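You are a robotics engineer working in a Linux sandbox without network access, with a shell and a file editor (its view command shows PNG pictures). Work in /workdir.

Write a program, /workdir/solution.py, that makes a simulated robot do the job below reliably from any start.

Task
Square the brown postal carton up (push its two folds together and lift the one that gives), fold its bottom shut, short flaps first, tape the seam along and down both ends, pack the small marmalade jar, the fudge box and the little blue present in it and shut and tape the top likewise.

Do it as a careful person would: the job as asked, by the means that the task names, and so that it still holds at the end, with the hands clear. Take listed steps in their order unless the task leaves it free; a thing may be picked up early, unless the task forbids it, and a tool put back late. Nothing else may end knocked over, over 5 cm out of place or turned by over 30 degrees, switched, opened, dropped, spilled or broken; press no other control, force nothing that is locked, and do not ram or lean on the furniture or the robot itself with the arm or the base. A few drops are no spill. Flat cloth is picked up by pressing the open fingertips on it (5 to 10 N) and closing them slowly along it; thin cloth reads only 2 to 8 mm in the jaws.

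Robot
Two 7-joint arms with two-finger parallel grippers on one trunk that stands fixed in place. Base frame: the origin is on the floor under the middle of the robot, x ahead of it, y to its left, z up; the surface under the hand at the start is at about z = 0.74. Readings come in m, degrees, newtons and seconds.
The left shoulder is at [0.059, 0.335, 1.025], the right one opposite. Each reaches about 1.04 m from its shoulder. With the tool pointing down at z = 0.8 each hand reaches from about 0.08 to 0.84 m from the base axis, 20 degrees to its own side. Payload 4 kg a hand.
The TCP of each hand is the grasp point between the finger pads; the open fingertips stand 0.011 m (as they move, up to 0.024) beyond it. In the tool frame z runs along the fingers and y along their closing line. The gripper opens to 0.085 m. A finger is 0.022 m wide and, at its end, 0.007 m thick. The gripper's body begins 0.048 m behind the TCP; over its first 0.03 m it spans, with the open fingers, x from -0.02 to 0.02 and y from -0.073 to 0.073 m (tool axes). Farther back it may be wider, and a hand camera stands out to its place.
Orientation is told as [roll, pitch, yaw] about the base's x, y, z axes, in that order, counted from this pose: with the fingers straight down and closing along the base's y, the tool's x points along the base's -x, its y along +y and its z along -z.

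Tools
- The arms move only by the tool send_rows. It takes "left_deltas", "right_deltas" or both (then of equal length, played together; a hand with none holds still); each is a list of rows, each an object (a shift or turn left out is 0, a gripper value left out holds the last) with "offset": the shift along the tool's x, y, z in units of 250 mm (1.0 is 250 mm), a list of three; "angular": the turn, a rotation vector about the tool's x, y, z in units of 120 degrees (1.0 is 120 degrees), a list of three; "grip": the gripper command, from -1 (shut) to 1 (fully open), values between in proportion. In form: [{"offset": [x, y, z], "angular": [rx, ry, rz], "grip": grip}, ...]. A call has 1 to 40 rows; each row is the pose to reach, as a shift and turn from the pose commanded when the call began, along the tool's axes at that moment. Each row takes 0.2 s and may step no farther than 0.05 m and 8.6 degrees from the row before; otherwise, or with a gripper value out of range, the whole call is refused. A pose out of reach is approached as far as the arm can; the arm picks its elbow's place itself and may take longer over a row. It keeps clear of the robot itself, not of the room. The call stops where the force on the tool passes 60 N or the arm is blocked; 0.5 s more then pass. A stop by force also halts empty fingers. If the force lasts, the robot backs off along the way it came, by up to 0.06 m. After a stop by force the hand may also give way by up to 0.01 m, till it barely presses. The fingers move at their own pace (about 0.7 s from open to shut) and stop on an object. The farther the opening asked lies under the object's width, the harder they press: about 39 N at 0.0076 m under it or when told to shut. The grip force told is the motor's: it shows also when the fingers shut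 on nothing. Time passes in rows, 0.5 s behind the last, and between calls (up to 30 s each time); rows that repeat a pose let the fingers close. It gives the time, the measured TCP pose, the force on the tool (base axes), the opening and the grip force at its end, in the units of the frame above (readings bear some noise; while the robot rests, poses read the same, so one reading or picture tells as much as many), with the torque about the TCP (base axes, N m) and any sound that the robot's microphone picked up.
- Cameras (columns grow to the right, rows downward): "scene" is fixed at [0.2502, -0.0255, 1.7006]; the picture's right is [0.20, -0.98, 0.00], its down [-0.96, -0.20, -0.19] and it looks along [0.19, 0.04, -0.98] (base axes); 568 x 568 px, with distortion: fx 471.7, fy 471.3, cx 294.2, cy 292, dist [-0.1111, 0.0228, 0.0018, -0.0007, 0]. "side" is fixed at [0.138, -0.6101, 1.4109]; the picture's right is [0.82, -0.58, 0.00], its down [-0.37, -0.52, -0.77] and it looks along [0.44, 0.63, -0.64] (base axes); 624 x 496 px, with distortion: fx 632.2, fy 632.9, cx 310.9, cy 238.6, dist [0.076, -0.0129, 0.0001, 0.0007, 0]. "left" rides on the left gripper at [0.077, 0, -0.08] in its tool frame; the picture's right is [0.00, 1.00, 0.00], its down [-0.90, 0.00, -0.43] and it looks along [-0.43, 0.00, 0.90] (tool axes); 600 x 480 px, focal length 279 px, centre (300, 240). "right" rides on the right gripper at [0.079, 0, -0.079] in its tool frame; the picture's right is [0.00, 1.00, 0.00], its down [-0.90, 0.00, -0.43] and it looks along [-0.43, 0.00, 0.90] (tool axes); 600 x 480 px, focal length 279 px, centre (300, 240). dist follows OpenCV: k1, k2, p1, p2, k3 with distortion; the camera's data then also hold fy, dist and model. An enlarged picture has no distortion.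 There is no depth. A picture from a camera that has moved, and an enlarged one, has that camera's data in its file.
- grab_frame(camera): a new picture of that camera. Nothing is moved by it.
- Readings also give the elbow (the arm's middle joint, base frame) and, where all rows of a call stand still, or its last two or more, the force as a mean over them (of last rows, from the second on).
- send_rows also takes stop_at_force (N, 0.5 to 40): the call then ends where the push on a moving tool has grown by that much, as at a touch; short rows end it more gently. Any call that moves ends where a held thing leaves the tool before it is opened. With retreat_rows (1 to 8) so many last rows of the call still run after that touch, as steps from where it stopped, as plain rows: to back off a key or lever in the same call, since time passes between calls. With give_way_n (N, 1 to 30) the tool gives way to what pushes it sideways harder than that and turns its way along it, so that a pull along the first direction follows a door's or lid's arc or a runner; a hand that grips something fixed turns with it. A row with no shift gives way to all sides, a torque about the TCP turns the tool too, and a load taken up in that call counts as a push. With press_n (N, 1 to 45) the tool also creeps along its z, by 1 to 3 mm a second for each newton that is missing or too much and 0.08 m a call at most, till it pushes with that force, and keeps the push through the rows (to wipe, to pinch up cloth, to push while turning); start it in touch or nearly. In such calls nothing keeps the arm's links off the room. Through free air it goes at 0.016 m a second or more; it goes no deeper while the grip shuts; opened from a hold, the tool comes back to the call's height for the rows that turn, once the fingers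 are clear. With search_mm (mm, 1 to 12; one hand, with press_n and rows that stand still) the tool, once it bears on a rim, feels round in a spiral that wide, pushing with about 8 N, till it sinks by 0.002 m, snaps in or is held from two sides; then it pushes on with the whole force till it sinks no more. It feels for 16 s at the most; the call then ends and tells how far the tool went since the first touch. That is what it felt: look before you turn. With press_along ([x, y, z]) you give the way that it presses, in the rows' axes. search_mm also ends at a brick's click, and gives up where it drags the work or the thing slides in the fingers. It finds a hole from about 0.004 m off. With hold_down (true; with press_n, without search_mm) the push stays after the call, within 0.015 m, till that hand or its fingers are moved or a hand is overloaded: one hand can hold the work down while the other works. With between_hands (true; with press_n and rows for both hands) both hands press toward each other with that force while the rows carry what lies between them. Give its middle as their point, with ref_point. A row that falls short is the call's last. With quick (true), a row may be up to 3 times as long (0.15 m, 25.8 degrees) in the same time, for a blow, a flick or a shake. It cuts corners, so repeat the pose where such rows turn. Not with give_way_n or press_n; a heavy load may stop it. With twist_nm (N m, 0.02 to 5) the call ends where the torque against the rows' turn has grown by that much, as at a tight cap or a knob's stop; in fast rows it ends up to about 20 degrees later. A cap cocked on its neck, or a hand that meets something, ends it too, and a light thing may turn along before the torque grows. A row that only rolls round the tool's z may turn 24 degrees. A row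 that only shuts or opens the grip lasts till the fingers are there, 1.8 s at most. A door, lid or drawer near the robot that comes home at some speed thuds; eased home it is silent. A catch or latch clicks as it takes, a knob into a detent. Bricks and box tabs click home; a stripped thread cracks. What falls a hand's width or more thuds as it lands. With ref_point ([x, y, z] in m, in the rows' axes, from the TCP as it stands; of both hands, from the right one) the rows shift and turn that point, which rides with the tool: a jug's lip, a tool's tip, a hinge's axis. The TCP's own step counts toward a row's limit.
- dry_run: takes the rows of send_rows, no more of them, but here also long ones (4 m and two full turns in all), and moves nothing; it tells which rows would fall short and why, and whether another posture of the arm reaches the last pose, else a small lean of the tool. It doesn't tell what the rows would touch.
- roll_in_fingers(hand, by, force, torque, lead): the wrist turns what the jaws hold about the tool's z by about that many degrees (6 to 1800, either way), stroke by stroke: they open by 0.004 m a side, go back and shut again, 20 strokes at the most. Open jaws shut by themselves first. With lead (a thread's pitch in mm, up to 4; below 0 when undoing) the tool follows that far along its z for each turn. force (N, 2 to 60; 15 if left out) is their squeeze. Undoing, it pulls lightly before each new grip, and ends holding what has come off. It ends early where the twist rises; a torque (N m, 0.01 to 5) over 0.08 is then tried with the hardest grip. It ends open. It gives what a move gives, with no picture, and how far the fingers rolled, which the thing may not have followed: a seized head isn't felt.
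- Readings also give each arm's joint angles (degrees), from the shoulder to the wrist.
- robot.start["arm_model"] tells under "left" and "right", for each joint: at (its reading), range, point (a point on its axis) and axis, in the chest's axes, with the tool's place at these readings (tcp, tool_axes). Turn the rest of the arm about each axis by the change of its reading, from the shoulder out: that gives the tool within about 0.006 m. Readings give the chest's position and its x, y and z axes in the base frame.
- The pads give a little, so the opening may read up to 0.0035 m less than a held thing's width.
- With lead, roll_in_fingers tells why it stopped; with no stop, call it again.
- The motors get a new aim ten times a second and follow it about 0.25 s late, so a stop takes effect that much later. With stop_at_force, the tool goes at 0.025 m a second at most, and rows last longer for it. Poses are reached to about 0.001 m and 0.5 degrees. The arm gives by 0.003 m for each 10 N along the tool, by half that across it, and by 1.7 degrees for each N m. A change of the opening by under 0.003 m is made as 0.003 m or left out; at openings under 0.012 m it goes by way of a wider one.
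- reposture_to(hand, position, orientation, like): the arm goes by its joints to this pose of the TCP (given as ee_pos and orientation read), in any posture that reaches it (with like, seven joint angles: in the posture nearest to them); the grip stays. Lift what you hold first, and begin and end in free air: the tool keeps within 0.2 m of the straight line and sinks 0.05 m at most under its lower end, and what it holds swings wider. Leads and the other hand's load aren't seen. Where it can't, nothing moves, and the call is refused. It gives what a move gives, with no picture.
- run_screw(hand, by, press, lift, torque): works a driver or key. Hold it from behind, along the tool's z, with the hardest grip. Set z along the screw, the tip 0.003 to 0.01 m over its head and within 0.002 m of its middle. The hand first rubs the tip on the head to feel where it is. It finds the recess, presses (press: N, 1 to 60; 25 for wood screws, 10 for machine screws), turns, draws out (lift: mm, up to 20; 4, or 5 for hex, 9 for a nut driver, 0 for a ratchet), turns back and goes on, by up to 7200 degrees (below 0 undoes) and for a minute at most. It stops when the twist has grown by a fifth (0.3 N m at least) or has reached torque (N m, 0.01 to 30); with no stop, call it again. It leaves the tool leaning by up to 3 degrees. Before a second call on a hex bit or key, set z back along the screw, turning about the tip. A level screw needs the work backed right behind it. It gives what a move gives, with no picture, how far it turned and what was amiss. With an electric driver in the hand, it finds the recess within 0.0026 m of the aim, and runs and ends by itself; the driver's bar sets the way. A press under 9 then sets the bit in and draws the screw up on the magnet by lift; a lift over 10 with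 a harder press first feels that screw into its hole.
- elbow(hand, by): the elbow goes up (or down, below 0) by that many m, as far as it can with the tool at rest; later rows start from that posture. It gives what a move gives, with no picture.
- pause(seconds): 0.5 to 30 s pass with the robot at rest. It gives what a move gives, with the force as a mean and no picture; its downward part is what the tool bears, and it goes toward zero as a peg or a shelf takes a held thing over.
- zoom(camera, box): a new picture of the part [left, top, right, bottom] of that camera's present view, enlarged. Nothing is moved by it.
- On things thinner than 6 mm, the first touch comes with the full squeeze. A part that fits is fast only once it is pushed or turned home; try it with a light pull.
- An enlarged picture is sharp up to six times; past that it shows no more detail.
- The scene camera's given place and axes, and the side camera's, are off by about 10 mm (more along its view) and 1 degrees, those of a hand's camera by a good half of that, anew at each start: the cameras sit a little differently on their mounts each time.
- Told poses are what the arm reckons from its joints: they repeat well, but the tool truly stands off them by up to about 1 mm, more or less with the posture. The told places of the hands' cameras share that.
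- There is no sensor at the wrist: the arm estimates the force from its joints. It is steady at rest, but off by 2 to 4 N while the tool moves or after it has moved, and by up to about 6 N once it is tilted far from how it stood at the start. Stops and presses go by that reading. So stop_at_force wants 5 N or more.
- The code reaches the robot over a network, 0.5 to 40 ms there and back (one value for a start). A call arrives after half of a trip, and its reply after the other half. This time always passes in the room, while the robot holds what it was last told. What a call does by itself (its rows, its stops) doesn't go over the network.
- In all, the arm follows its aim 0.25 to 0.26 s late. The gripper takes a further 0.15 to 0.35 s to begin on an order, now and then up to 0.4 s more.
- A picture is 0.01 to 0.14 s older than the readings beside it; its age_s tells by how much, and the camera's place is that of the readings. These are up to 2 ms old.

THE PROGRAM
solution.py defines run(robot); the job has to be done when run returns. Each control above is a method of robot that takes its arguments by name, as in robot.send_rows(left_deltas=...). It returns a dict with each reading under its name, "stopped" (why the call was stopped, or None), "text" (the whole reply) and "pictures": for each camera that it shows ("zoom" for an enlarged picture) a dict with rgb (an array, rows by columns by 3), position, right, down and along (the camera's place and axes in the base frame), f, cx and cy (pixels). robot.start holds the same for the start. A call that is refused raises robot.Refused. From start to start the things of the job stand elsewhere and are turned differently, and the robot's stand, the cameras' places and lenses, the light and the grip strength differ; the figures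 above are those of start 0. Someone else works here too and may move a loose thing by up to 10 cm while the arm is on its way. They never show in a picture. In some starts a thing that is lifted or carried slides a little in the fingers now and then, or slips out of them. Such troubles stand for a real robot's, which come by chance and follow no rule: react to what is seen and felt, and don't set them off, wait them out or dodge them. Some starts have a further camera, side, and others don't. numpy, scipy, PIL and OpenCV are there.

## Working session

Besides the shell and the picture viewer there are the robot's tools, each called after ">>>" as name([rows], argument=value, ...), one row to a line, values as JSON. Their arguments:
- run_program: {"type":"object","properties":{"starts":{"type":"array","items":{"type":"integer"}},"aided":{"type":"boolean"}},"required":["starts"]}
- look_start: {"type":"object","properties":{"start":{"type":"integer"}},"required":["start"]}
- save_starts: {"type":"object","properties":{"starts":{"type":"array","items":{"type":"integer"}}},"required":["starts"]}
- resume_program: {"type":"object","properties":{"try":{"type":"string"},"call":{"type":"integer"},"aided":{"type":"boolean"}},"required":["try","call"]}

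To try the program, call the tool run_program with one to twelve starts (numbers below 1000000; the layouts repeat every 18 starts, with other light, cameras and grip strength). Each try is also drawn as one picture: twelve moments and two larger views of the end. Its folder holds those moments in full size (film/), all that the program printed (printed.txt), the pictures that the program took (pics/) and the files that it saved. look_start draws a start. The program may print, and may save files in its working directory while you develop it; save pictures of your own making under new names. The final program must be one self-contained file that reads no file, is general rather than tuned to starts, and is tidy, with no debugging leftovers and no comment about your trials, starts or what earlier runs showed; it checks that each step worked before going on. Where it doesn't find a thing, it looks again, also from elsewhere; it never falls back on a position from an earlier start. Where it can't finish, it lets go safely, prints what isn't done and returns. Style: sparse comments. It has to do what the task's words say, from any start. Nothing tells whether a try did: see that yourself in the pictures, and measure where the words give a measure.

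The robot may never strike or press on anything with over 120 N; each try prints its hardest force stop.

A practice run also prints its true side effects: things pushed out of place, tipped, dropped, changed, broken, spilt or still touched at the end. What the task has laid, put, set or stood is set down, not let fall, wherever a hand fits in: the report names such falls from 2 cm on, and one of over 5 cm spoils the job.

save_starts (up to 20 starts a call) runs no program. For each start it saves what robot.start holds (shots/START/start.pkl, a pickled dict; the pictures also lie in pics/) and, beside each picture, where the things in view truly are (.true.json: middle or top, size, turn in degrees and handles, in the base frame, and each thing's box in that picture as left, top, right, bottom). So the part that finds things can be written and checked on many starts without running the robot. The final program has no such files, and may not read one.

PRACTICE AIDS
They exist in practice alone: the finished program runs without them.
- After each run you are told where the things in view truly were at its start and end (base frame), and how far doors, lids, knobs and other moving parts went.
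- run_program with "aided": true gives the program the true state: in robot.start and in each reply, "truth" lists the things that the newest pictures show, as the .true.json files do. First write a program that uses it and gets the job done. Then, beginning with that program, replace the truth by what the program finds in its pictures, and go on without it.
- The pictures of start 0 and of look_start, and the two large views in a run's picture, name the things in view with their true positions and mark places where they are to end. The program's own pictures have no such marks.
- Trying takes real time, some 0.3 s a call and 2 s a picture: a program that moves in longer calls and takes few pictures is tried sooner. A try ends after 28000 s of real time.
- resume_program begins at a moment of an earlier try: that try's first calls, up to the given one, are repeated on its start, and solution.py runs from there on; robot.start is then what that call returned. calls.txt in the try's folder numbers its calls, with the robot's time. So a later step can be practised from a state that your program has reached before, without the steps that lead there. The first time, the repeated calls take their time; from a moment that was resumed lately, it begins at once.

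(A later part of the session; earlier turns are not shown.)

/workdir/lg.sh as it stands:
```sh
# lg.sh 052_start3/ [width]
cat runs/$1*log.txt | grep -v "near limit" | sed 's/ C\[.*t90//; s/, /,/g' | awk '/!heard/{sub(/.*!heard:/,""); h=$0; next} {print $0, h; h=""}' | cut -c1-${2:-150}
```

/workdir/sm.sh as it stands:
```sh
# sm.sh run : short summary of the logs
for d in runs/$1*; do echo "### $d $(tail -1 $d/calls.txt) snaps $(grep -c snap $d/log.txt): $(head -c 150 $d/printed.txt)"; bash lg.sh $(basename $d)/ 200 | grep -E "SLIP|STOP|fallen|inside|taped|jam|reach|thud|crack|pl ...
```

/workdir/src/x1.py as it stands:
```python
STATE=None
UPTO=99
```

>>> run_program(starts=[0,3,4,9,10,13], aided=true)

```text
start 0: the program ran to its end; ended at 148 s after 74 calls; force stops 0; side effects: none; picture: runs/059_start0/film.png
truly, at the start (base frame, m): brown postal carton middle [0.445, -0.061, 0.742], turned -125.0 degrees; small marmalade jar middle [0.358, 0.213, 0.772], turned 83.0 degrees; brown postal carton inside top [0.404, -0.033, 0.818], turned -125.0 degrees; fudge box middle [0.437, 0.204, 0.76], turned 86.0 degrees; little blue present middle [0.516, 0.195, 0.762], turned 81.0 degrees; red present tray middle [0.437, 0.204, 0.746], turned 83.0 degrees; brown postal carton back wall middle [0.359, -0.184, 0.751], turned to 178.0 degrees (shut 90.0, open 0.0); brown postal carton left wall middle [0.462, -0.036, 0.748], turned to 2.0 degrees (shut 90.0, open 0.0); brown postal carton back top flap middle [0.436, -0.238, 0.751], turned to 0.0 degrees (shut 90.0, open 0.0); brown postal carton left top flap middle [0.536, -0.088, 0.748], turned to 0.0 degrees (shut 90.0, open 0.0); brown postal carton front top flap middle [0.522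, -0.114, 0.742], turned to 0.0 degrees (shut 90.0, open 0.0); brown postal carton right wall middle [0.342, -0.209, 0.744], turned to 2.0 degrees (shut 90.0, open 0.0); brown postal carton right top flap middle [0.416, -0.26, 0.744], turned to -0.0 degrees (shut 90.0, open 0.0); brown postal carton back bottom flap middle [0.282, -0.13, 0.751], turned to 0.0 degrees (shut 90.0, open 0.0); brown postal carton left bottom flap middle [0.388, 0.015, 0.748], turned to 0.0 degrees (shut 90.0, open 0.0); brown postal carton front bottom flap middle [0.368, -0.007, 0.742], turned to 0.0 degrees (shut 90.0, open 0.0)
truly, at the end (base frame, m): small marmalade jar middle [0.358, 0.213, 0.772], turned 83.0 degrees; brown postal carton inside top [0.406, -0.064, 0.818], turned -116.0 degrees; fudge box middle [0.437, 0.204, 0.76], turned 86.0 degrees; little blue present middle [0.516, 0.195, 0.762], turned 81.0 degrees; brown postal carton left bottom flap middle [0.383, -0.019, 0.748], turned to 0.0 degrees (shut 90.0, open 0.0); brown postal carton left wall middle [0.463, -0.059, 0.748], turned to 2.0 degrees (shut 90.0, open 0.0); brown postal carton right top flap middle [0.451, -0.287, 0.744], turned to -0.0 degrees (shut 90.0, open 0.0); brown postal carton back top flap middle [0.468, -0.262, 0.751], turned to 0.0 degrees (shut 90.0, open 0.0); brown postal carton front bottom flap middle [0.366, -0.045, 0.742], turned to 0.0 degrees (shut 90.0, open 0.0); red tape gun middle [0.398, -0.561, 0.769], turned 1.0 degrees; brown postal carton right wall middle [0.37, -0.248, 0.744], turned to 2.0 degrees (shut 90.0, open 0.0); brown postal carton back wall middle [0.384, -0.221, 0.751], turned to 178.0 degrees (shut 90.0, open 0.0); brown postal carton left top flap middle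 [0.544, -0.099, 0.748], turned to 0.0 degrees (shut 90.0, open 0.0); red present tray middle [0.437, 0.204, 0.746], turned 83.0 degrees; brown postal carton front top flap middle [0.534, -0.128, 0.742], turned to 0.0 degrees (shut 90.0, open 0.0); brown postal carton right bottom flap middle [0.29, -0.208, 0.744], turned to -0.0 degrees (shut 90.0, open 0.0)
truly, parts that move: brown postal carton back wall turns from 90 (shut) to 0 (open) degrees: 178 at the start, 178 to 178 on the way, 178 at the end; brown postal carton left wall turns from 90 (shut) to 0 (open) degrees: 2 at the start, 2 to 2 on the way, 2 at the end; brown postal carton back top flap turns from 90 (shut) to 0 (open) degrees: 0 at the start, 0 to 0 on the way, 0 at the end; brown postal carton left top flap turns from 90 (shut) to 0 (open) degrees: 0 at the start, 0 to 0 on the way, 0 at the end; brown postal carton front top flap turns from 90 (shut) to 0 (open) degrees: 0 at the start, 0 to 0 on the way, 0 at the end; brown postal carton right wall turns from 90 (shut) to 0 (open) degrees: 2 at the start, 2 to 2 on the way, 2 at the end; brown postal carton right top flap turns from 90 (shut) to 0 (open) degrees: -0 at the start, -0 to -0 on the way, -0 at the end; brown postal carton back bottom flap turns from 90 (shut) to 0 (open) degrees: 0 at the start, 0 to 0 on the way, 0 at the end
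Stopped: the fingers find no room beside the folds. Not done: square the carton, turn it bottom up, fold the bottom, tape the bottom, turn it upright, pack the jar, pack the fudge box, pack the present, fold the top, tape the top.

start 3: the program ran to its end; ended at 770 s after 318 calls; force stops 0; side effects: none; picture: runs/059_start3/film.png
truly, at the start (base frame, m): brown postal carton middle [0.384, -0.184, 0.742], turned -104.0 degrees; small marmalade jar middle [0.332, 0.063, 0.772], turned 122.0 degrees; brown postal carton inside top [0.335, -0.173, 0.818], turned -104.0 degrees; fudge box middle [0.4, 0.105, 0.76], turned 125.0 degrees; little blue present middle [0.467, 0.148, 0.762], turned 120.0 degrees; brown postal carton back top flap middle [0.439, -0.352, 0.751], turned to 0.0 degrees (shut 90.0, open 0.0); red present tray middle [0.4, 0.105, 0.746], turned 122.0 degrees; brown postal carton back wall middle [0.348, -0.33, 0.751], turned to 178.0 degrees (shut 90.0, open 0.0); brown postal carton front top flap middle [0.475, -0.207, 0.742], turned to 0.0 degrees (shut 90.0, open 0.0); carton leaflet middle [0.729, -0.222, 0.873], turned -102.0 degrees; brown postal carton left top flap middle [0.478, -0.177, 0.748], turned to 0.0 degrees (shut 90.0, open 0.0); brown postal carton left wall middle [0.391, -0.155, 0.748], turned to 2.0 degrees (shut 90.0, open 0.0); brown postal carton back bottom flap middle [0.256, -0.307, 0.751], turned to 0.0 degrees (shut 90.0, open 0.0); red tape gun middle [0.393, -0.651, 0.769], turned 15.0 degrees; brown postal carton front bottom flap middle [0.292, -0.162, 0.742], turned to 0.0 degrees (shut 90.0, open 0.0); brown postal carton left bottom flap middle [0.303, -0.134, 0.748],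 turned to 0.0 degrees (shut 90.0, open 0.0)
truly, at the end (base frame, m): brown postal carton middle [0.418, -0.102, 0.797], turned 12.0 degrees; small marmalade jar middle [0.422, -0.179, 0.774], turned -87.0 degrees; brown postal carton inside top [0.434, -0.177, 0.748], turned 12.0 degrees; fudge box middle [0.471, -0.124, 0.763], turned -173.0 degrees; little blue present middle [0.494, -0.2, 0.765], turned 6.0 degrees; brown postal carton back top flap middle [0.441, -0.215, 0.853], turned to 90.2 degrees (shut 90.0, open 0.0); brown postal carton front top flap middle [0.426, -0.139, 0.853], turned to 90.3 degrees (shut 90.0, open 0.0); brown postal carton left top flap middle [0.367, -0.192, 0.849], turned to 90.0 degrees (shut 90.0, open 0.0); brown postal carton right top flap middle [0.501, -0.162, 0.849], turned to 90.0 degrees (shut 90.0, open 0.0); brown postal carton back wall middle [0.449, -0.252, 0.797], turned to 89.5 degrees (shut 90.0, open 0.0); red present tray middle [0.4, 0.105, 0.746], turned 122.0 degrees; brown postal carton left wall middle [0.329, -0.2, 0.797], turned to 90.5 degrees (shut 90.0, open 0.0); brown postal carton right wall middle [0.538, -0.155, 0.797], turned to 90.5 degrees (shut 90.0, open 0.0); brown postal carton back bottom flap middle [0.441, -0.215, 0.742], turned to 90.0 degrees (shut 90.0, open 0.0); brown postal carton front bottom flap middle [0.426, -0.139, 0.742], turned to 90.0 degrees (shut 90.0, open 0.0); brown postal carton left bottom flap middle [0.367, -0.192, 0.745], turned to 89.7 degrees (shut 90.0, open 0.0)
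truly, parts that move: brown postal carton back top flap turns from 90 (shut) to 0 (open) degrees: 0 at the start, -0.2 to 90.3 on the way, 90.2 at the end; brown postal carton back wall turns from 90 (shut) to 0 (open) degrees: 178 at the start, 47.2 to 178 on the way, 89.5 at the end; brown postal carton front top flap turns from 90 (shut) to 0 (open) degrees: 0 at the start, -1.3 to 90.3 on the way, 90.3 at the end; brown postal carton left top flap turns from 90 (shut) to 0 (open) degrees: 0 at the start, 0 to 141.5 on the way, 90 at the end; brown postal carton left wall turns from 90 (shut) to 0 (open) degrees: 2 at the start, 2 to 132.8 on the way, 90.5 at the end; brown postal carton back bottom flap turns from 90 (shut) to 0 (open) degrees: 0 at the start, 0 to 90.3 on the way, 90 at the end; brown postal carton front bottom flap turns from 90 (shut) to 0 (open) degrees: 0 at the start, 0 to 90.3 on the way, 90 at the end; brown postal carton left bottom flap turns from 90 (shut) to 0 (open) degrees: 0 at the start, 0 to 139.9 on the way, 89.7 at the end
The carton is packed, and taped shut at the bottom and the top.

start 4: the program ran to its end; ended at 961 s after 388 calls; force stops 0; side effects: none; picture: runs/059_start4/film.png
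truly, at the start (base frame, m): brown postal carton middle [0.459, -0.113, 0.742], turned -82.0 degrees; small marmalade jar middle [0.483, 0.105, 0.772], turned 152.0 degrees; brown postal carton inside top [0.41, -0.119, 0.818], turned -82.0 degrees; fudge box middle [0.52, 0.176, 0.76], turned 155.0 degrees; little blue present middle [0.558, 0.247, 0.762], turned 150.0 degrees; brown postal carton back wall middle [0.479, -0.261, 0.751], turned to 178.0 degrees (shut 90.0, open 0.0); brown postal carton back top flap middle [0.572, -0.249, 0.751], turned to 0.0 degrees (shut 90.0, open 0.0); brown postal carton back bottom flap middle [0.386, -0.274, 0.751], turned to 0.0 degrees (shut 90.0, open 0.0); brown postal carton left wall middle [0.455, -0.083, 0.748], turned to 2.0 degrees (shut 90.0, open 0.0); brown postal carton front top flap middle [0.552, -0.1, 0.742], turned to 0.0 degrees (shut 90.0, open 0.0); brown postal carton front bottom flap middle [0.366, -0.125, 0.742], turned to 0.0 degrees (shut 90.0, open 0.0); brown postal carton left top flap middle [0.544, -0.071, 0.748], turned to 0.0 degrees (shut 90.0, open 0.0); brown postal carton left bottom flap middle [0.366, -0.095, 0.748], turned to 0.0 degrees (shut 90.0, open 0.0); red present tray middle [0.52, 0.176, 0.746], turned 152.0 degrees; carton leaflet middle [0.778, -0.097, 0.873], turned -90.0 degrees; red tape gun middle [0.437, -0.584, 0.769], turned 0.0 degrees
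truly, at the end (base frame, m): brown postal carton middle [0.424, -0.095, 0.797], turned 13.0 degrees; small marmalade jar middle [0.432, -0.17, 0.774], turned 128.0 degrees; brown postal carton inside top [0.442, -0.169, 0.748], turned 13.0 degrees; fudge box middle [0.479, -0.114, 0.763], turned -172.0 degrees; little blue present middle [0.503, -0.188, 0.765], turned -177.0 degrees; brown postal carton front top flap middle [0.433, -0.132, 0.853], turned to 90.3 degrees (shut 90.0, open 0.0); brown postal carton back top flap middle [0.45, -0.207, 0.853], turned to 90.3 degrees (shut 90.0, open 0.0); brown postal carton right top flap middle [0.508, -0.153, 0.849], turned to 90.0 degrees (shut 90.0, open 0.0); brown postal carton left top flap middle [0.375, -0.186, 0.849], turned to 90.0 degrees (shut 90.0, open 0.0); brown postal carton back wall middle [0.459, -0.244, 0.797], turned to 89.6 degrees (shut 90.0, open 0.0); brown postal carton right wall middle [0.545, -0.145, 0.797], turned to 90.4 degrees (shut 90.0, open 0.0); brown postal carton left wall middle [0.338, -0.194, 0.797], turned to 90.4 degrees (shut 90.0, open 0.0); red tape gun middle [0.438, -0.585, 0.769], turned 1.0 degrees; red present tray middle [0.52, 0.176, 0.746], turned 152.0 degrees; brown postal carton front bottom flap middle [0.433, -0.132, 0.742], turned to 90.0 degrees (shut 90.0, open 0.0); brown postal carton back bottom flap middle [0.45, -0.207, 0.742], turned to 90.0 degrees (shut 90.0, open 0.0)
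truly, parts that move: brown postal carton back wall turns from 90 (shut) to 0 (open) degrees: 178 at the start, 47.1 to 178 on the way, 89.6 at the end; brown postal carton back top flap turns from 90 (shut) to 0 (open) degrees: 0 at the start, 0 to 90.3 on the way, 90.3 at the end; brown postal carton back bottom flap turns from 90 (shut) to 0 (open) degrees: 0 at the start, 0 to 90.3 on the way, 90 at the end; brown postal carton left wall turns from 90 (shut) to 0 (open) degrees: 2 at the start, 2 to 132.9 on the way, 90.4 at the end; brown postal carton front top flap turns from 90 (shut) to 0 (open) degrees: 0 at the start, -2.3 to 90.3 on the way, 90.3 at the end; brown postal carton front bottom flap turns from 90 (shut) to 0 (open) degrees: 0 at the start, 0 to 90.3 on the way, 90 at the end; brown postal carton left top flap turns from 90 (shut) to 0 (open) degrees: 0 at the start, 0 to 142.8 on the way, 90 at the end; brown postal carton left bottom flap turns from 90 (shut) to 0 (open) degrees: 0 at the start, 0 to 139.3 on the way, 89.7 at the end
Stopped: the tape was not cut. Not done: tape the top.

start 9: the program ran to its end; ended at 685 s after 288 calls; force stops 0; side effects: none; picture: runs/059_start9/film.png
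truly, at the start (base frame, m): brown postal carton middle [0.452, -0.157, 0.742], turned -80.0 degrees; small marmalade jar middle [0.517, 0.084, 0.772], turned -121.0 degrees; brown postal carton inside top [0.403, -0.166, 0.818], turned -80.0 degrees; fudge box middle [0.448, 0.125, 0.76], turned -118.0 degrees; little blue present middle [0.38, 0.166, 0.762], turned -123.0 degrees; red present tray middle [0.448, 0.125, 0.746], turned -121.0 degrees; brown postal carton back wall middle [0.479, -0.304, 0.751], turned to 178.0 degrees (shut 90.0, open 0.0); brown postal carton back top flap middle [0.571, -0.288, 0.751], turned to 0.0 degrees (shut 90.0, open 0.0); brown postal carton right wall middle [0.484, -0.334, 0.744], turned to 2.0 degrees (shut 90.0, open 0.0); brown postal carton back bottom flap middle [0.387, -0.321, 0.751], turned to 0.0 degrees (shut 90.0, open 0.0); brown postal carton right top flap middle [0.573, -0.318, 0.744], turned to -0.0 degrees (shut 90.0, open 0.0); brown postal carton left wall middle [0.447, -0.127, 0.748], turned to 2.0 degrees (shut 90.0, open 0.0); brown postal carton front top flap middle [0.544, -0.14, 0.742], turned to 0.0 degrees (shut 90.0, open 0.0); brown postal carton right bottom flap middle [0.396, -0.35, 0.744], turned to -0.0 degrees (shut 90.0, open 0.0); brown postal carton left top flap middle [0.535, -0.111, 0.748], turned to 0.0 degrees (shut 90.0, open 0.0); brown postal carton front bottom flap middle [0.36, -0.174, 0.742], turned to 0.0 degrees (shut 90.0, open 0.0)
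truly, at the end (base frame, m): brown postal carton middle [0.422, -0.1, 0.797], turned 13.0 degrees; small marmalade jar middle [0.431, -0.176, 0.774], turned -150.0 degrees; brown postal carton inside top [0.439, -0.175, 0.748], turned 13.0 degrees; fudge box middle [0.477, -0.121, 0.763], turned -173.0 degrees; little blue present middle [0.503, -0.196, 0.765], turned 4.0 degrees; brown postal carton back top flap middle [0.446, -0.213, 0.853], turned to 90.2 degrees (shut 90.0, open 0.0); brown postal carton front top flap middle [0.43, -0.138, 0.853], turned to 90.3 degrees (shut 90.0, open 0.0); brown postal carton left top flap middle [0.371, -0.191, 0.849], turned to 90.0 degrees (shut 90.0, open 0.0); brown postal carton right top flap middle [0.505, -0.16, 0.849], turned to 90.0 degrees (shut 90.0, open 0.0); brown postal carton back wall middle [0.454, -0.251, 0.797], turned to 89.6 degrees (shut 90.0, open 0.0); red present tray middle [0.448, 0.125, 0.746], turned -121.0 degrees; brown postal carton left wall middle [0.334, -0.199, 0.797], turned to 90.4 degrees (shut 90.0, open 0.0); brown postal carton right wall middle [0.542, -0.152, 0.797], turned to 90.4 degrees (shut 90.0, open 0.0); brown postal carton back bottom flap middle [0.446, -0.213, 0.742], turned to 90.0 degrees (shut 90.0, open 0.0); brown postal carton front bottom flap middle [0.43, -0.138, 0.742], turned to 90.0 degrees (shut 90.0, open 0.0); brown postal carton left bottom flap middle [0.371, -0.191, 0.745], turned to 89.7 degrees (shut 90.0, open 0.0)
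truly, parts that move: brown postal carton back wall turns from 90 (shut) to 0 (open) degrees: 178 at the start, 46.7 to 178 on the way, 89.6 at the end; brown postal carton back top flap turns from 90 (shut) to 0 (open) degrees: 0 at the start, 0 to 90.3 on the way, 90.2 at the end; brown postal carton right wall turns from 90 (shut) to 0 (open) degrees: 2 at the start, 2 to 133.3 on the way, 90.4 at the end; brown postal carton back bottom flap turns from 90 (shut) to 0 (open) degrees: 0 at the start, 0 to 90.3 on the way, 90 at the end; brown postal carton right top flap turns from 90 (shut) to 0 (open) degrees: -0 at the start, -0 to 141.4 on the way, 90 at the end; brown postal carton left wall turns from 90 (shut) to 0 (open) degrees: 2 at the start, 2 to 133.3 on the way, 90.4 at the end; brown postal carton front top flap turns from 90 (shut) to 0 (open) degrees: 0 at the start, -1.5 to 90.3 on the way, 90.3 at the end; brown postal carton right bottom flap turns from 90 (shut) to 0 (open) degrees: -0 at the start, -0 to 141 on the way, 89.7 at the end
The carton is packed, and taped shut at the bottom and the top.

start 10: the program ran to its end; ended at 689 s after 282 calls; force stops 0; side effects: none; picture: runs/059_start10/film.png
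truly, at the start (base frame, m): brown postal carton middle [0.352, -0.153, 0.742], turned -55.0 degrees; small marmalade jar middle [0.406, 0.241, 0.772], turned -35.0 degrees; brown postal carton inside top [0.311, -0.182, 0.818], turned -55.0 degrees; fudge box middle [0.36, 0.176, 0.76], turned -32.0 degrees; little blue present middle [0.314, 0.11, 0.762], turned -37.0 degrees; brown postal carton back top flap middle [0.514, -0.223, 0.751], turned to 0.0 degrees (shut 90.0, open 0.0); brown postal carton back wall middle [0.437, -0.277, 0.751], turned to 178.0 degrees (shut 90.0, open 0.0); brown postal carton right top flap middle [0.528, -0.25, 0.744], turned to -0.0 degrees (shut 90.0, open 0.0); brown postal carton right wall middle [0.455, -0.301, 0.744], turned to 2.0 degrees (shut 90.0, open 0.0); red present tray middle [0.36, 0.176, 0.746], turned -35.0 degrees; brown postal carton back bottom flap middle [0.36, -0.33, 0.751], turned to 0.0 degrees (shut 90.0, open 0.0); brown postal carton right bottom flap middle [0.381, -0.353, 0.744], turned to -0.0 degrees (shut 90.0, open 0.0); brown postal carton front top flap middle [0.429, -0.1, 0.742], turned to 0.0 degrees (shut 90.0, open 0.0); brown postal carton left top flap middle [0.408, -0.077, 0.748], turned to 0.0 degrees (shut 90.0, open 0.0); brown postal carton left wall middle [0.334, -0.129, 0.748], turned to 2.0 degrees (shut 90.0, open 0.0); brown postal carton front bottom flap middle [0.275, -0.207, 0.742], turned to 0.0 degrees (shut 90.0, open 0.0)
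truly, at the end (base frame, m): brown postal carton middle [0.424, -0.098, 0.797], turned 13.0 degrees; small marmalade jar middle [0.431, -0.174, 0.774], turned 71.0 degrees; brown postal carton inside top [0.441, -0.173, 0.748], turned 13.0 degrees; fudge box middle [0.479, -0.12, 0.763], turned -173.0 degrees; little blue present middle [0.503, -0.194, 0.765], turned -174.0 degrees; brown postal carton front top flap middle [0.433, -0.135, 0.853], turned to 90.3 degrees (shut 90.0, open 0.0); brown postal carton back top flap middle [0.448, -0.211, 0.853], turned to 90.3 degrees (shut 90.0, open 0.0); brown postal carton left top flap middle [0.373, -0.189, 0.849], turned to 90.0 degrees (shut 90.0, open 0.0); brown postal carton right top flap middle [0.507, -0.158, 0.849], turned to 90.0 degrees (shut 90.0, open 0.0); brown postal carton back wall middle [0.456, -0.248, 0.797], turned to 89.4 degrees (shut 90.0, open 0.0); red tape gun middle [0.415, -0.492, 0.769], turned -18.0 degrees; brown postal carton left wall middle [0.336, -0.197, 0.797], turned to 90.6 degrees (shut 90.0, open 0.0); brown postal carton right wall middle [0.544, -0.15, 0.797], turned to 90.6 degrees (shut 90.0, open 0.0); red present tray middle [0.36, 0.176, 0.746], turned -35.0 degrees; brown postal carton front bottom flap middle [0.433, -0.135, 0.742], turned to 90.0 degrees (shut 90.0, open 0.0); brown postal carton back bottom flap middle [0.448, -0.211, 0.742], turned to 90.0 degrees (shut 90.0, open 0.0)
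truly, parts that move: brown postal carton back top flap turns from 90 (shut) to 0 (open) degrees: 0 at the start, 0 to 90.3 on the way, 90.3 at the end; brown postal carton back wall turns from 90 (shut) to 0 (open) degrees: 178 at the start, 47.4 to 178 on the way, 89.4 at the end; brown postal carton right top flap turns from 90 (shut) to 0 (open) degrees: -0 at the start, -0 to 140.7 on the way, 90 at the end; brown postal carton right wall turns from 90 (shut) to 0 (open) degrees: 2 at the start, 2 to 132.6 on the way, 90.6 at the end; brown postal carton back bottom flap turns from 90 (shut) to 0 (open) degrees: 0 at the start, 0 to 90.3 on the way, 90 at the end; brown postal carton right bottom flap turns from 90 (shut) to 0 (open) degrees: -0 at the start, -0 to 142.5 on the way, 89.7 at the end; brown postal carton front top flap turns from 90 (shut) to 0 (open) degrees: 0 at the start, -1.2 to 90.3 on the way, 90.3 at the end; brown postal carton left top flap turns from 90 (shut) to 0 (open) degrees: 0 at the start, 0 to 140.2 on the way, 90 at the end
The carton is packed, and taped shut at the bottom and the top.

start 13: the program ran to its end; ended at 521 s after 218 calls; force stops 0; side effects: present tray was pushed out of place; picture: runs/059_start13/film.png
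truly, at the start (base frame, m): brown postal carton middle [0.333, -0.223, 0.742], turned -95.0 degrees; small marmalade jar middle [0.357, 0.124, 0.772], turned 46.0 degrees; brown postal carton inside top [0.283, -0.218, 0.818], turned -95.0 degrees; fudge box middle [0.414, 0.068, 0.76], turned 49.0 degrees; little blue present middle [0.471, 0.013, 0.762], turned 44.0 degrees; red tape gun middle [0.431, -0.559, 0.769], turned 1.0 degrees; red present tray middle [0.414, 0.068, 0.746], turned 46.0 degrees; brown postal carton right top flap middle [0.406, -0.41, 0.744], turned to -0.0 degrees (shut 90.0, open 0.0); brown postal carton back top flap middle [0.413, -0.381, 0.751], turned to 0.0 degrees (shut 90.0, open 0.0); brown postal carton right wall middle [0.316, -0.402, 0.744], turned to 2.0 degrees (shut 90.0, open 0.0); brown postal carton back wall middle [0.319, -0.372, 0.751], turned to 178.0 degrees (shut 90.0, open 0.0); carton leaflet middle [0.775, -0.181, 0.873], turned -91.0 degrees; brown postal carton left top flap middle [0.425, -0.201, 0.748], turned to 0.0 degrees (shut 90.0, open 0.0); brown postal carton front top flap middle [0.426, -0.231, 0.742], turned to 0.0 degrees (shut 90.0, open 0.0); brown postal carton right bottom flap middle [0.227, -0.394, 0.744], turned to -0.0 degrees (shut 90.0, open 0.0); brown postal carton back bottom flap middle [0.226, -0.364, 0.751], turned to 0.0 degrees (shut 90.0, open 0.0)
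truly, at the end (base frame, m): brown postal carton middle [0.424, 0.002, 0.797], turned 12.0 degrees; small marmalade jar middle [0.403, -0.081, 0.776], turned 18.0 degrees; brown postal carton inside top [0.44, -0.073, 0.748], turned 12.0 degrees; fudge box middle [0.478, -0.021, 0.763], turned 9.0 degrees; little blue present middle [0.495, -0.093, 0.765], turned -170.0 degrees; brown postal carton front top flap middle [0.43, -0.025, 0.879], turned to 48.0 degrees (shut 90.0, open 0.0); brown postal carton right top flap middle [0.543, -0.05, 0.887], turned to 1.3 degrees (shut 90.0, open 0.0); brown postal carton left top flap middle [0.335, -0.096, 0.887], turned to 0.4 degrees (shut 90.0, open 0.0); brown postal carton back top flap middle [0.463, -0.184, 0.863], turned to -74.3 degrees (shut 90.0, open 0.0); brown postal carton right wall middle [0.544, -0.05, 0.797], turned to 90.7 degrees (shut 90.0, open 0.0); brown postal carton left wall middle [0.335, -0.096, 0.797], turned to 90.7 degrees (shut 90.0, open 0.0); brown postal carton back wall middle [0.455, -0.148, 0.797], turned to 89.3 degrees (shut 90.0, open 0.0); brown postal carton front bottom flap middle [0.432, -0.035, 0.742], turned to 90.1 degrees (shut 90.0, open 0.0); brown postal carton right bottom flap middle [0.506, -0.058, 0.746], turned to 89.8 degrees (shut 90.0, open 0.0); red tape gun middle [0.431, -0.558, 0.769], turned 1.0 degrees; red present tray middle [0.398, 0.146, 0.746], turned 51.0 degrees
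truly, parts that move: brown postal carton right top flap turns from 90 (shut) to 0 (open) degrees: -0 at the start, -0 to 2.6 on the way, 1.3 at the end; brown postal carton back top flap turns from 90 (shut) to 0 (open) degrees: 0 at the start, -137.1 to 2.6 on the way, -74.3 at the end; brown postal carton right wall turns from 90 (shut) to 0 (open) degrees: 2 at the start, 2 to 132.7 on the way, 90.7 at the end; brown postal carton back wall turns from 90 (shut) to 0 (open) degrees: 178 at the start, 47.3 to 178 on the way, 89.3 at the end; brown postal carton left top flap turns from 90 (shut) to 0 (open) degrees: 0 at the start, 0 to 0.4 on the way, 0.4 at the end; brown postal carton front top flap turns from 90 (shut) to 0 (open) degrees: 0 at the start, -1.3 to 90.6 on the way, 48 at the end; brown postal carton right bottom flap turns from 90 (shut) to 0 (open) degrees: -0 at the start, -0 to 143.7 on the way, 89.8 at the end; brown postal carton back bottom flap turns from 90 (shut) to 0 (open) degrees: 0 at the start, 0 to 90.3 on the way, 90.1 at the end
Stopped: the present was not found. Not done: pack the present, fold the top, tape the top.
```

```bash
cd /workdir && bash sm.sh 059 | cut -c1-1300
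```

```text
### runs/059_start0 74 148.1 s send_rows snaps 0: Stopped: the fingers find no room beside the folds. Not done: square the carton, turn it bottom up, fold the bottom, tape the bottom, turn it upright,

### runs/059_start10 282 689.3 s grab_frame snaps 2: The carton is packed, and taped shut at the bottom and the top.
 #15 fit [0.395,-0.213] [34.7,88.0,-0.0] 0.66 err [0.1 2.4] yaw -55.0 shear 88 |taped [1.0,1.0,1.0,1.0] |#143 placed 0.0 |inside jar [-0.035,0.000,-0.0] 0.020 0.899 |#162 placed -0.000 |inside fudge box [0.048,0.036,-0.0] -0.002 0.744 |#182 placed 0.000 |inside present [0.049,-0.034,-0.0] -2.935 0.671 |inside jar [-0.035,0.000,-0.0] -0.095 0.911 |inside jar [-0.008,-0.000,-0.0] -0.095 0.925 | #261 STOP row 3 (left hand): the held thing left the tool; the commanded p |taped [1.0,1.0,0.999,1.0] |
### runs/059_start13 218 521.4 s reposture_to snaps 1: Stopped: the present was not found. Not done: pack the present, fold the top, tape the top.
 #16 fit [0.327,-0.296] [-4.7,88.3,0.0] 0.57 err [0.8 1.5] yaw -95.0 shear 88 |taped [0.992,1.0,1.0,1.0] |#146 placed 0.000 |inside jar [-0.038,0.007,-0.0] 0.450 0.911 |#165 placed -0.000 |inside fudge box [0.043,0.040,-0.0] 1.089 0.628 |#184 placed -0.000 |inside present [0.043,-0.024,-0.0] -1.835 0.665 |inside present [0.058,0.021,-0.0] -5.671 0.431 |inside present [0.059,0.032,-0.0] -2.980 0.398 |inside present [0.068,0.069,-0.0] -3.340 0.423 | #206 spot present [0.497,-0.102] 9 score 0.13 ease 70 err [-1.2 9. ] 0 |
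### runs/059_start3 318 769.6 s grab_frame snaps 4: The carton is packed, and taped shut at the bottom and the top.
 #16 fit [0.365,-0.259] [-14.0,88.5,0.0] 0.62 err [-0.6 -2.2] yaw -104.0 shear 88 |taped [1.0,1.0,1.0,1.0] |#162 placed 0.006 |inside jar [-0.035,-0.001,-0.0] 0.214 0.900 |#181 placed 0.004 |inside fudge box [0.046,0.033,-0.0] 0.205 0.684 |#201 placed 0.000 |inside present [0.048,-0.035,-0.0] -1.997 0.632 |inside jar [-0.035,-0.001,-0.0] 0.352 0.902 |inside jar [-0.008,-0.000,-0.0] 0.352 0.888 | #255 STOP row 5 (left hand): the held thing left the tool; the commanded p |taped [1.0,1.0,1.0,1.0] |
### runs/059_start4 388 961.1 s reposture_to snaps 4: Stopped: the tape was not cut. Not done: tape the top.
 #81 STOP row 3 (left hand): the held thing left the tool; the commanded p |SLIP gun thud STOP row 19 (right hand): the held thing left the tool; the commanded| #108 fallen [0.601,-0.58,0.863] yaw 117 tilt 85 gy_z 0.4 score 0.37 true yaw -170 tilt 175 handle err [-32. 1| #114 fallen [0.579,-0.633,0.767] yaw -170 tilt 174 gy_z 0.1 score 0.55 true yaw -171 tilt 176 handle err [ 1.| #126 fallen [0.466,-0.582,0.77] yaw -170 tilt 172 gy_z 0.1 score 0.57 true yaw -170 tilt 176 handle err [-0. | #139 fallen [0.466,-0.58,0.773] yaw -69 tilt 172 gy_z 0.1 score 0.55 true yaw -70 tilt 176 handle err [-1. 1.| #151 fallen [0.43,-0.569,0.796] yaw -78 tilt 91 gy_z -0.9 score 0.82 true yaw -79 tilt 90 handle err [-0. -9.| #163 fallen [0.426,-0.568,0.797] yaw -46 tilt 91 gy_z -0.9 score 0.74 true yaw -45 tilt 90 handle err [ 4. -3| #175 fallen [0.412,-0.577,0.769] yaw -73 tilt 1 gy_z -0.0 score 1.12 true yaw -73 tilt 0 handle err [ 0. -0. | #187 fallen [0.411,-0.577,0.769] yaw 1 tilt 5 gy_z -0.1 score 1.04 true yaw 0 tilt 0 handle err [ 1. -1. -4.]|taped [1.0,0.900,1.0,1.0] |#246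 placed 0.001 |inside jar [-0.036,-0.002,-0.0] 0.428 0.922 |#265 placed 0.006 |inside fudge box [0.046,0.035,-0.0] 1.432 0.769 | #281 STOP row 6 (left hand): the held thing left the tool; the commanded p |SLIP present |in
### runs/059_start9 288 685.4 s grab_frame snaps 2: The carton is packed, and taped shut at the bottom and the top.
taped [1.0,1.0,1.0,1.0] |#145 placed -0.002 |inside jar [-0.036,0.000,-0.0] 0.115 0.924 |#164 placed -0.002 |inside fudge box [0.045,0.033,-0.0] 0.062 0.718 |#183 placed -0.000 |inside present [0.048,-0.031,-0.0] -1.678 0.636 |inside jar [-0.036,0.000,-0.0] 0.084 0.925 |inside jar [-0.007,-0.000,-0.0] 0.084 0.929 | #226 STOP row 3 (left hand): the held thing left the tool; the commanded p |taped [1.0,1.0,1.0,1.0] |
```

```bash
cd /workdir && cat go.sh && wc -l src/*.py
```

```text
# go.sh [state.pkl|-] [number of steps]
python3 - "$@" <<'P'
import sys,base64
a=sys.argv[1:]+['-','99'][len(sys.argv)-1:]
open('src/x1.py','w').write('STATE=%r\nUPTO=%s\n'%(base64.b64encode(open(a[0],'rb').read()) if a[0]!='-' else None,a[1]))
P
cat src/base.py src/see.py src/job.py src/dev.py src/x1.py > solution.py
   334 src/base.py
   304 src/base_v2.py
   334 src/base_v3.py
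    94 src/dev.py
   719 src/job.py
   243 src/job_v1.py
   561 src/job_v2.py
   632 src/job_v3.py
    33 src/old13.py
    35 src/old25.py
    33 src/old30.py
   268 src/see.py
   226 src/see_v3.py
     2 src/x1.py
    12 src/x2.py
  3830 total
```

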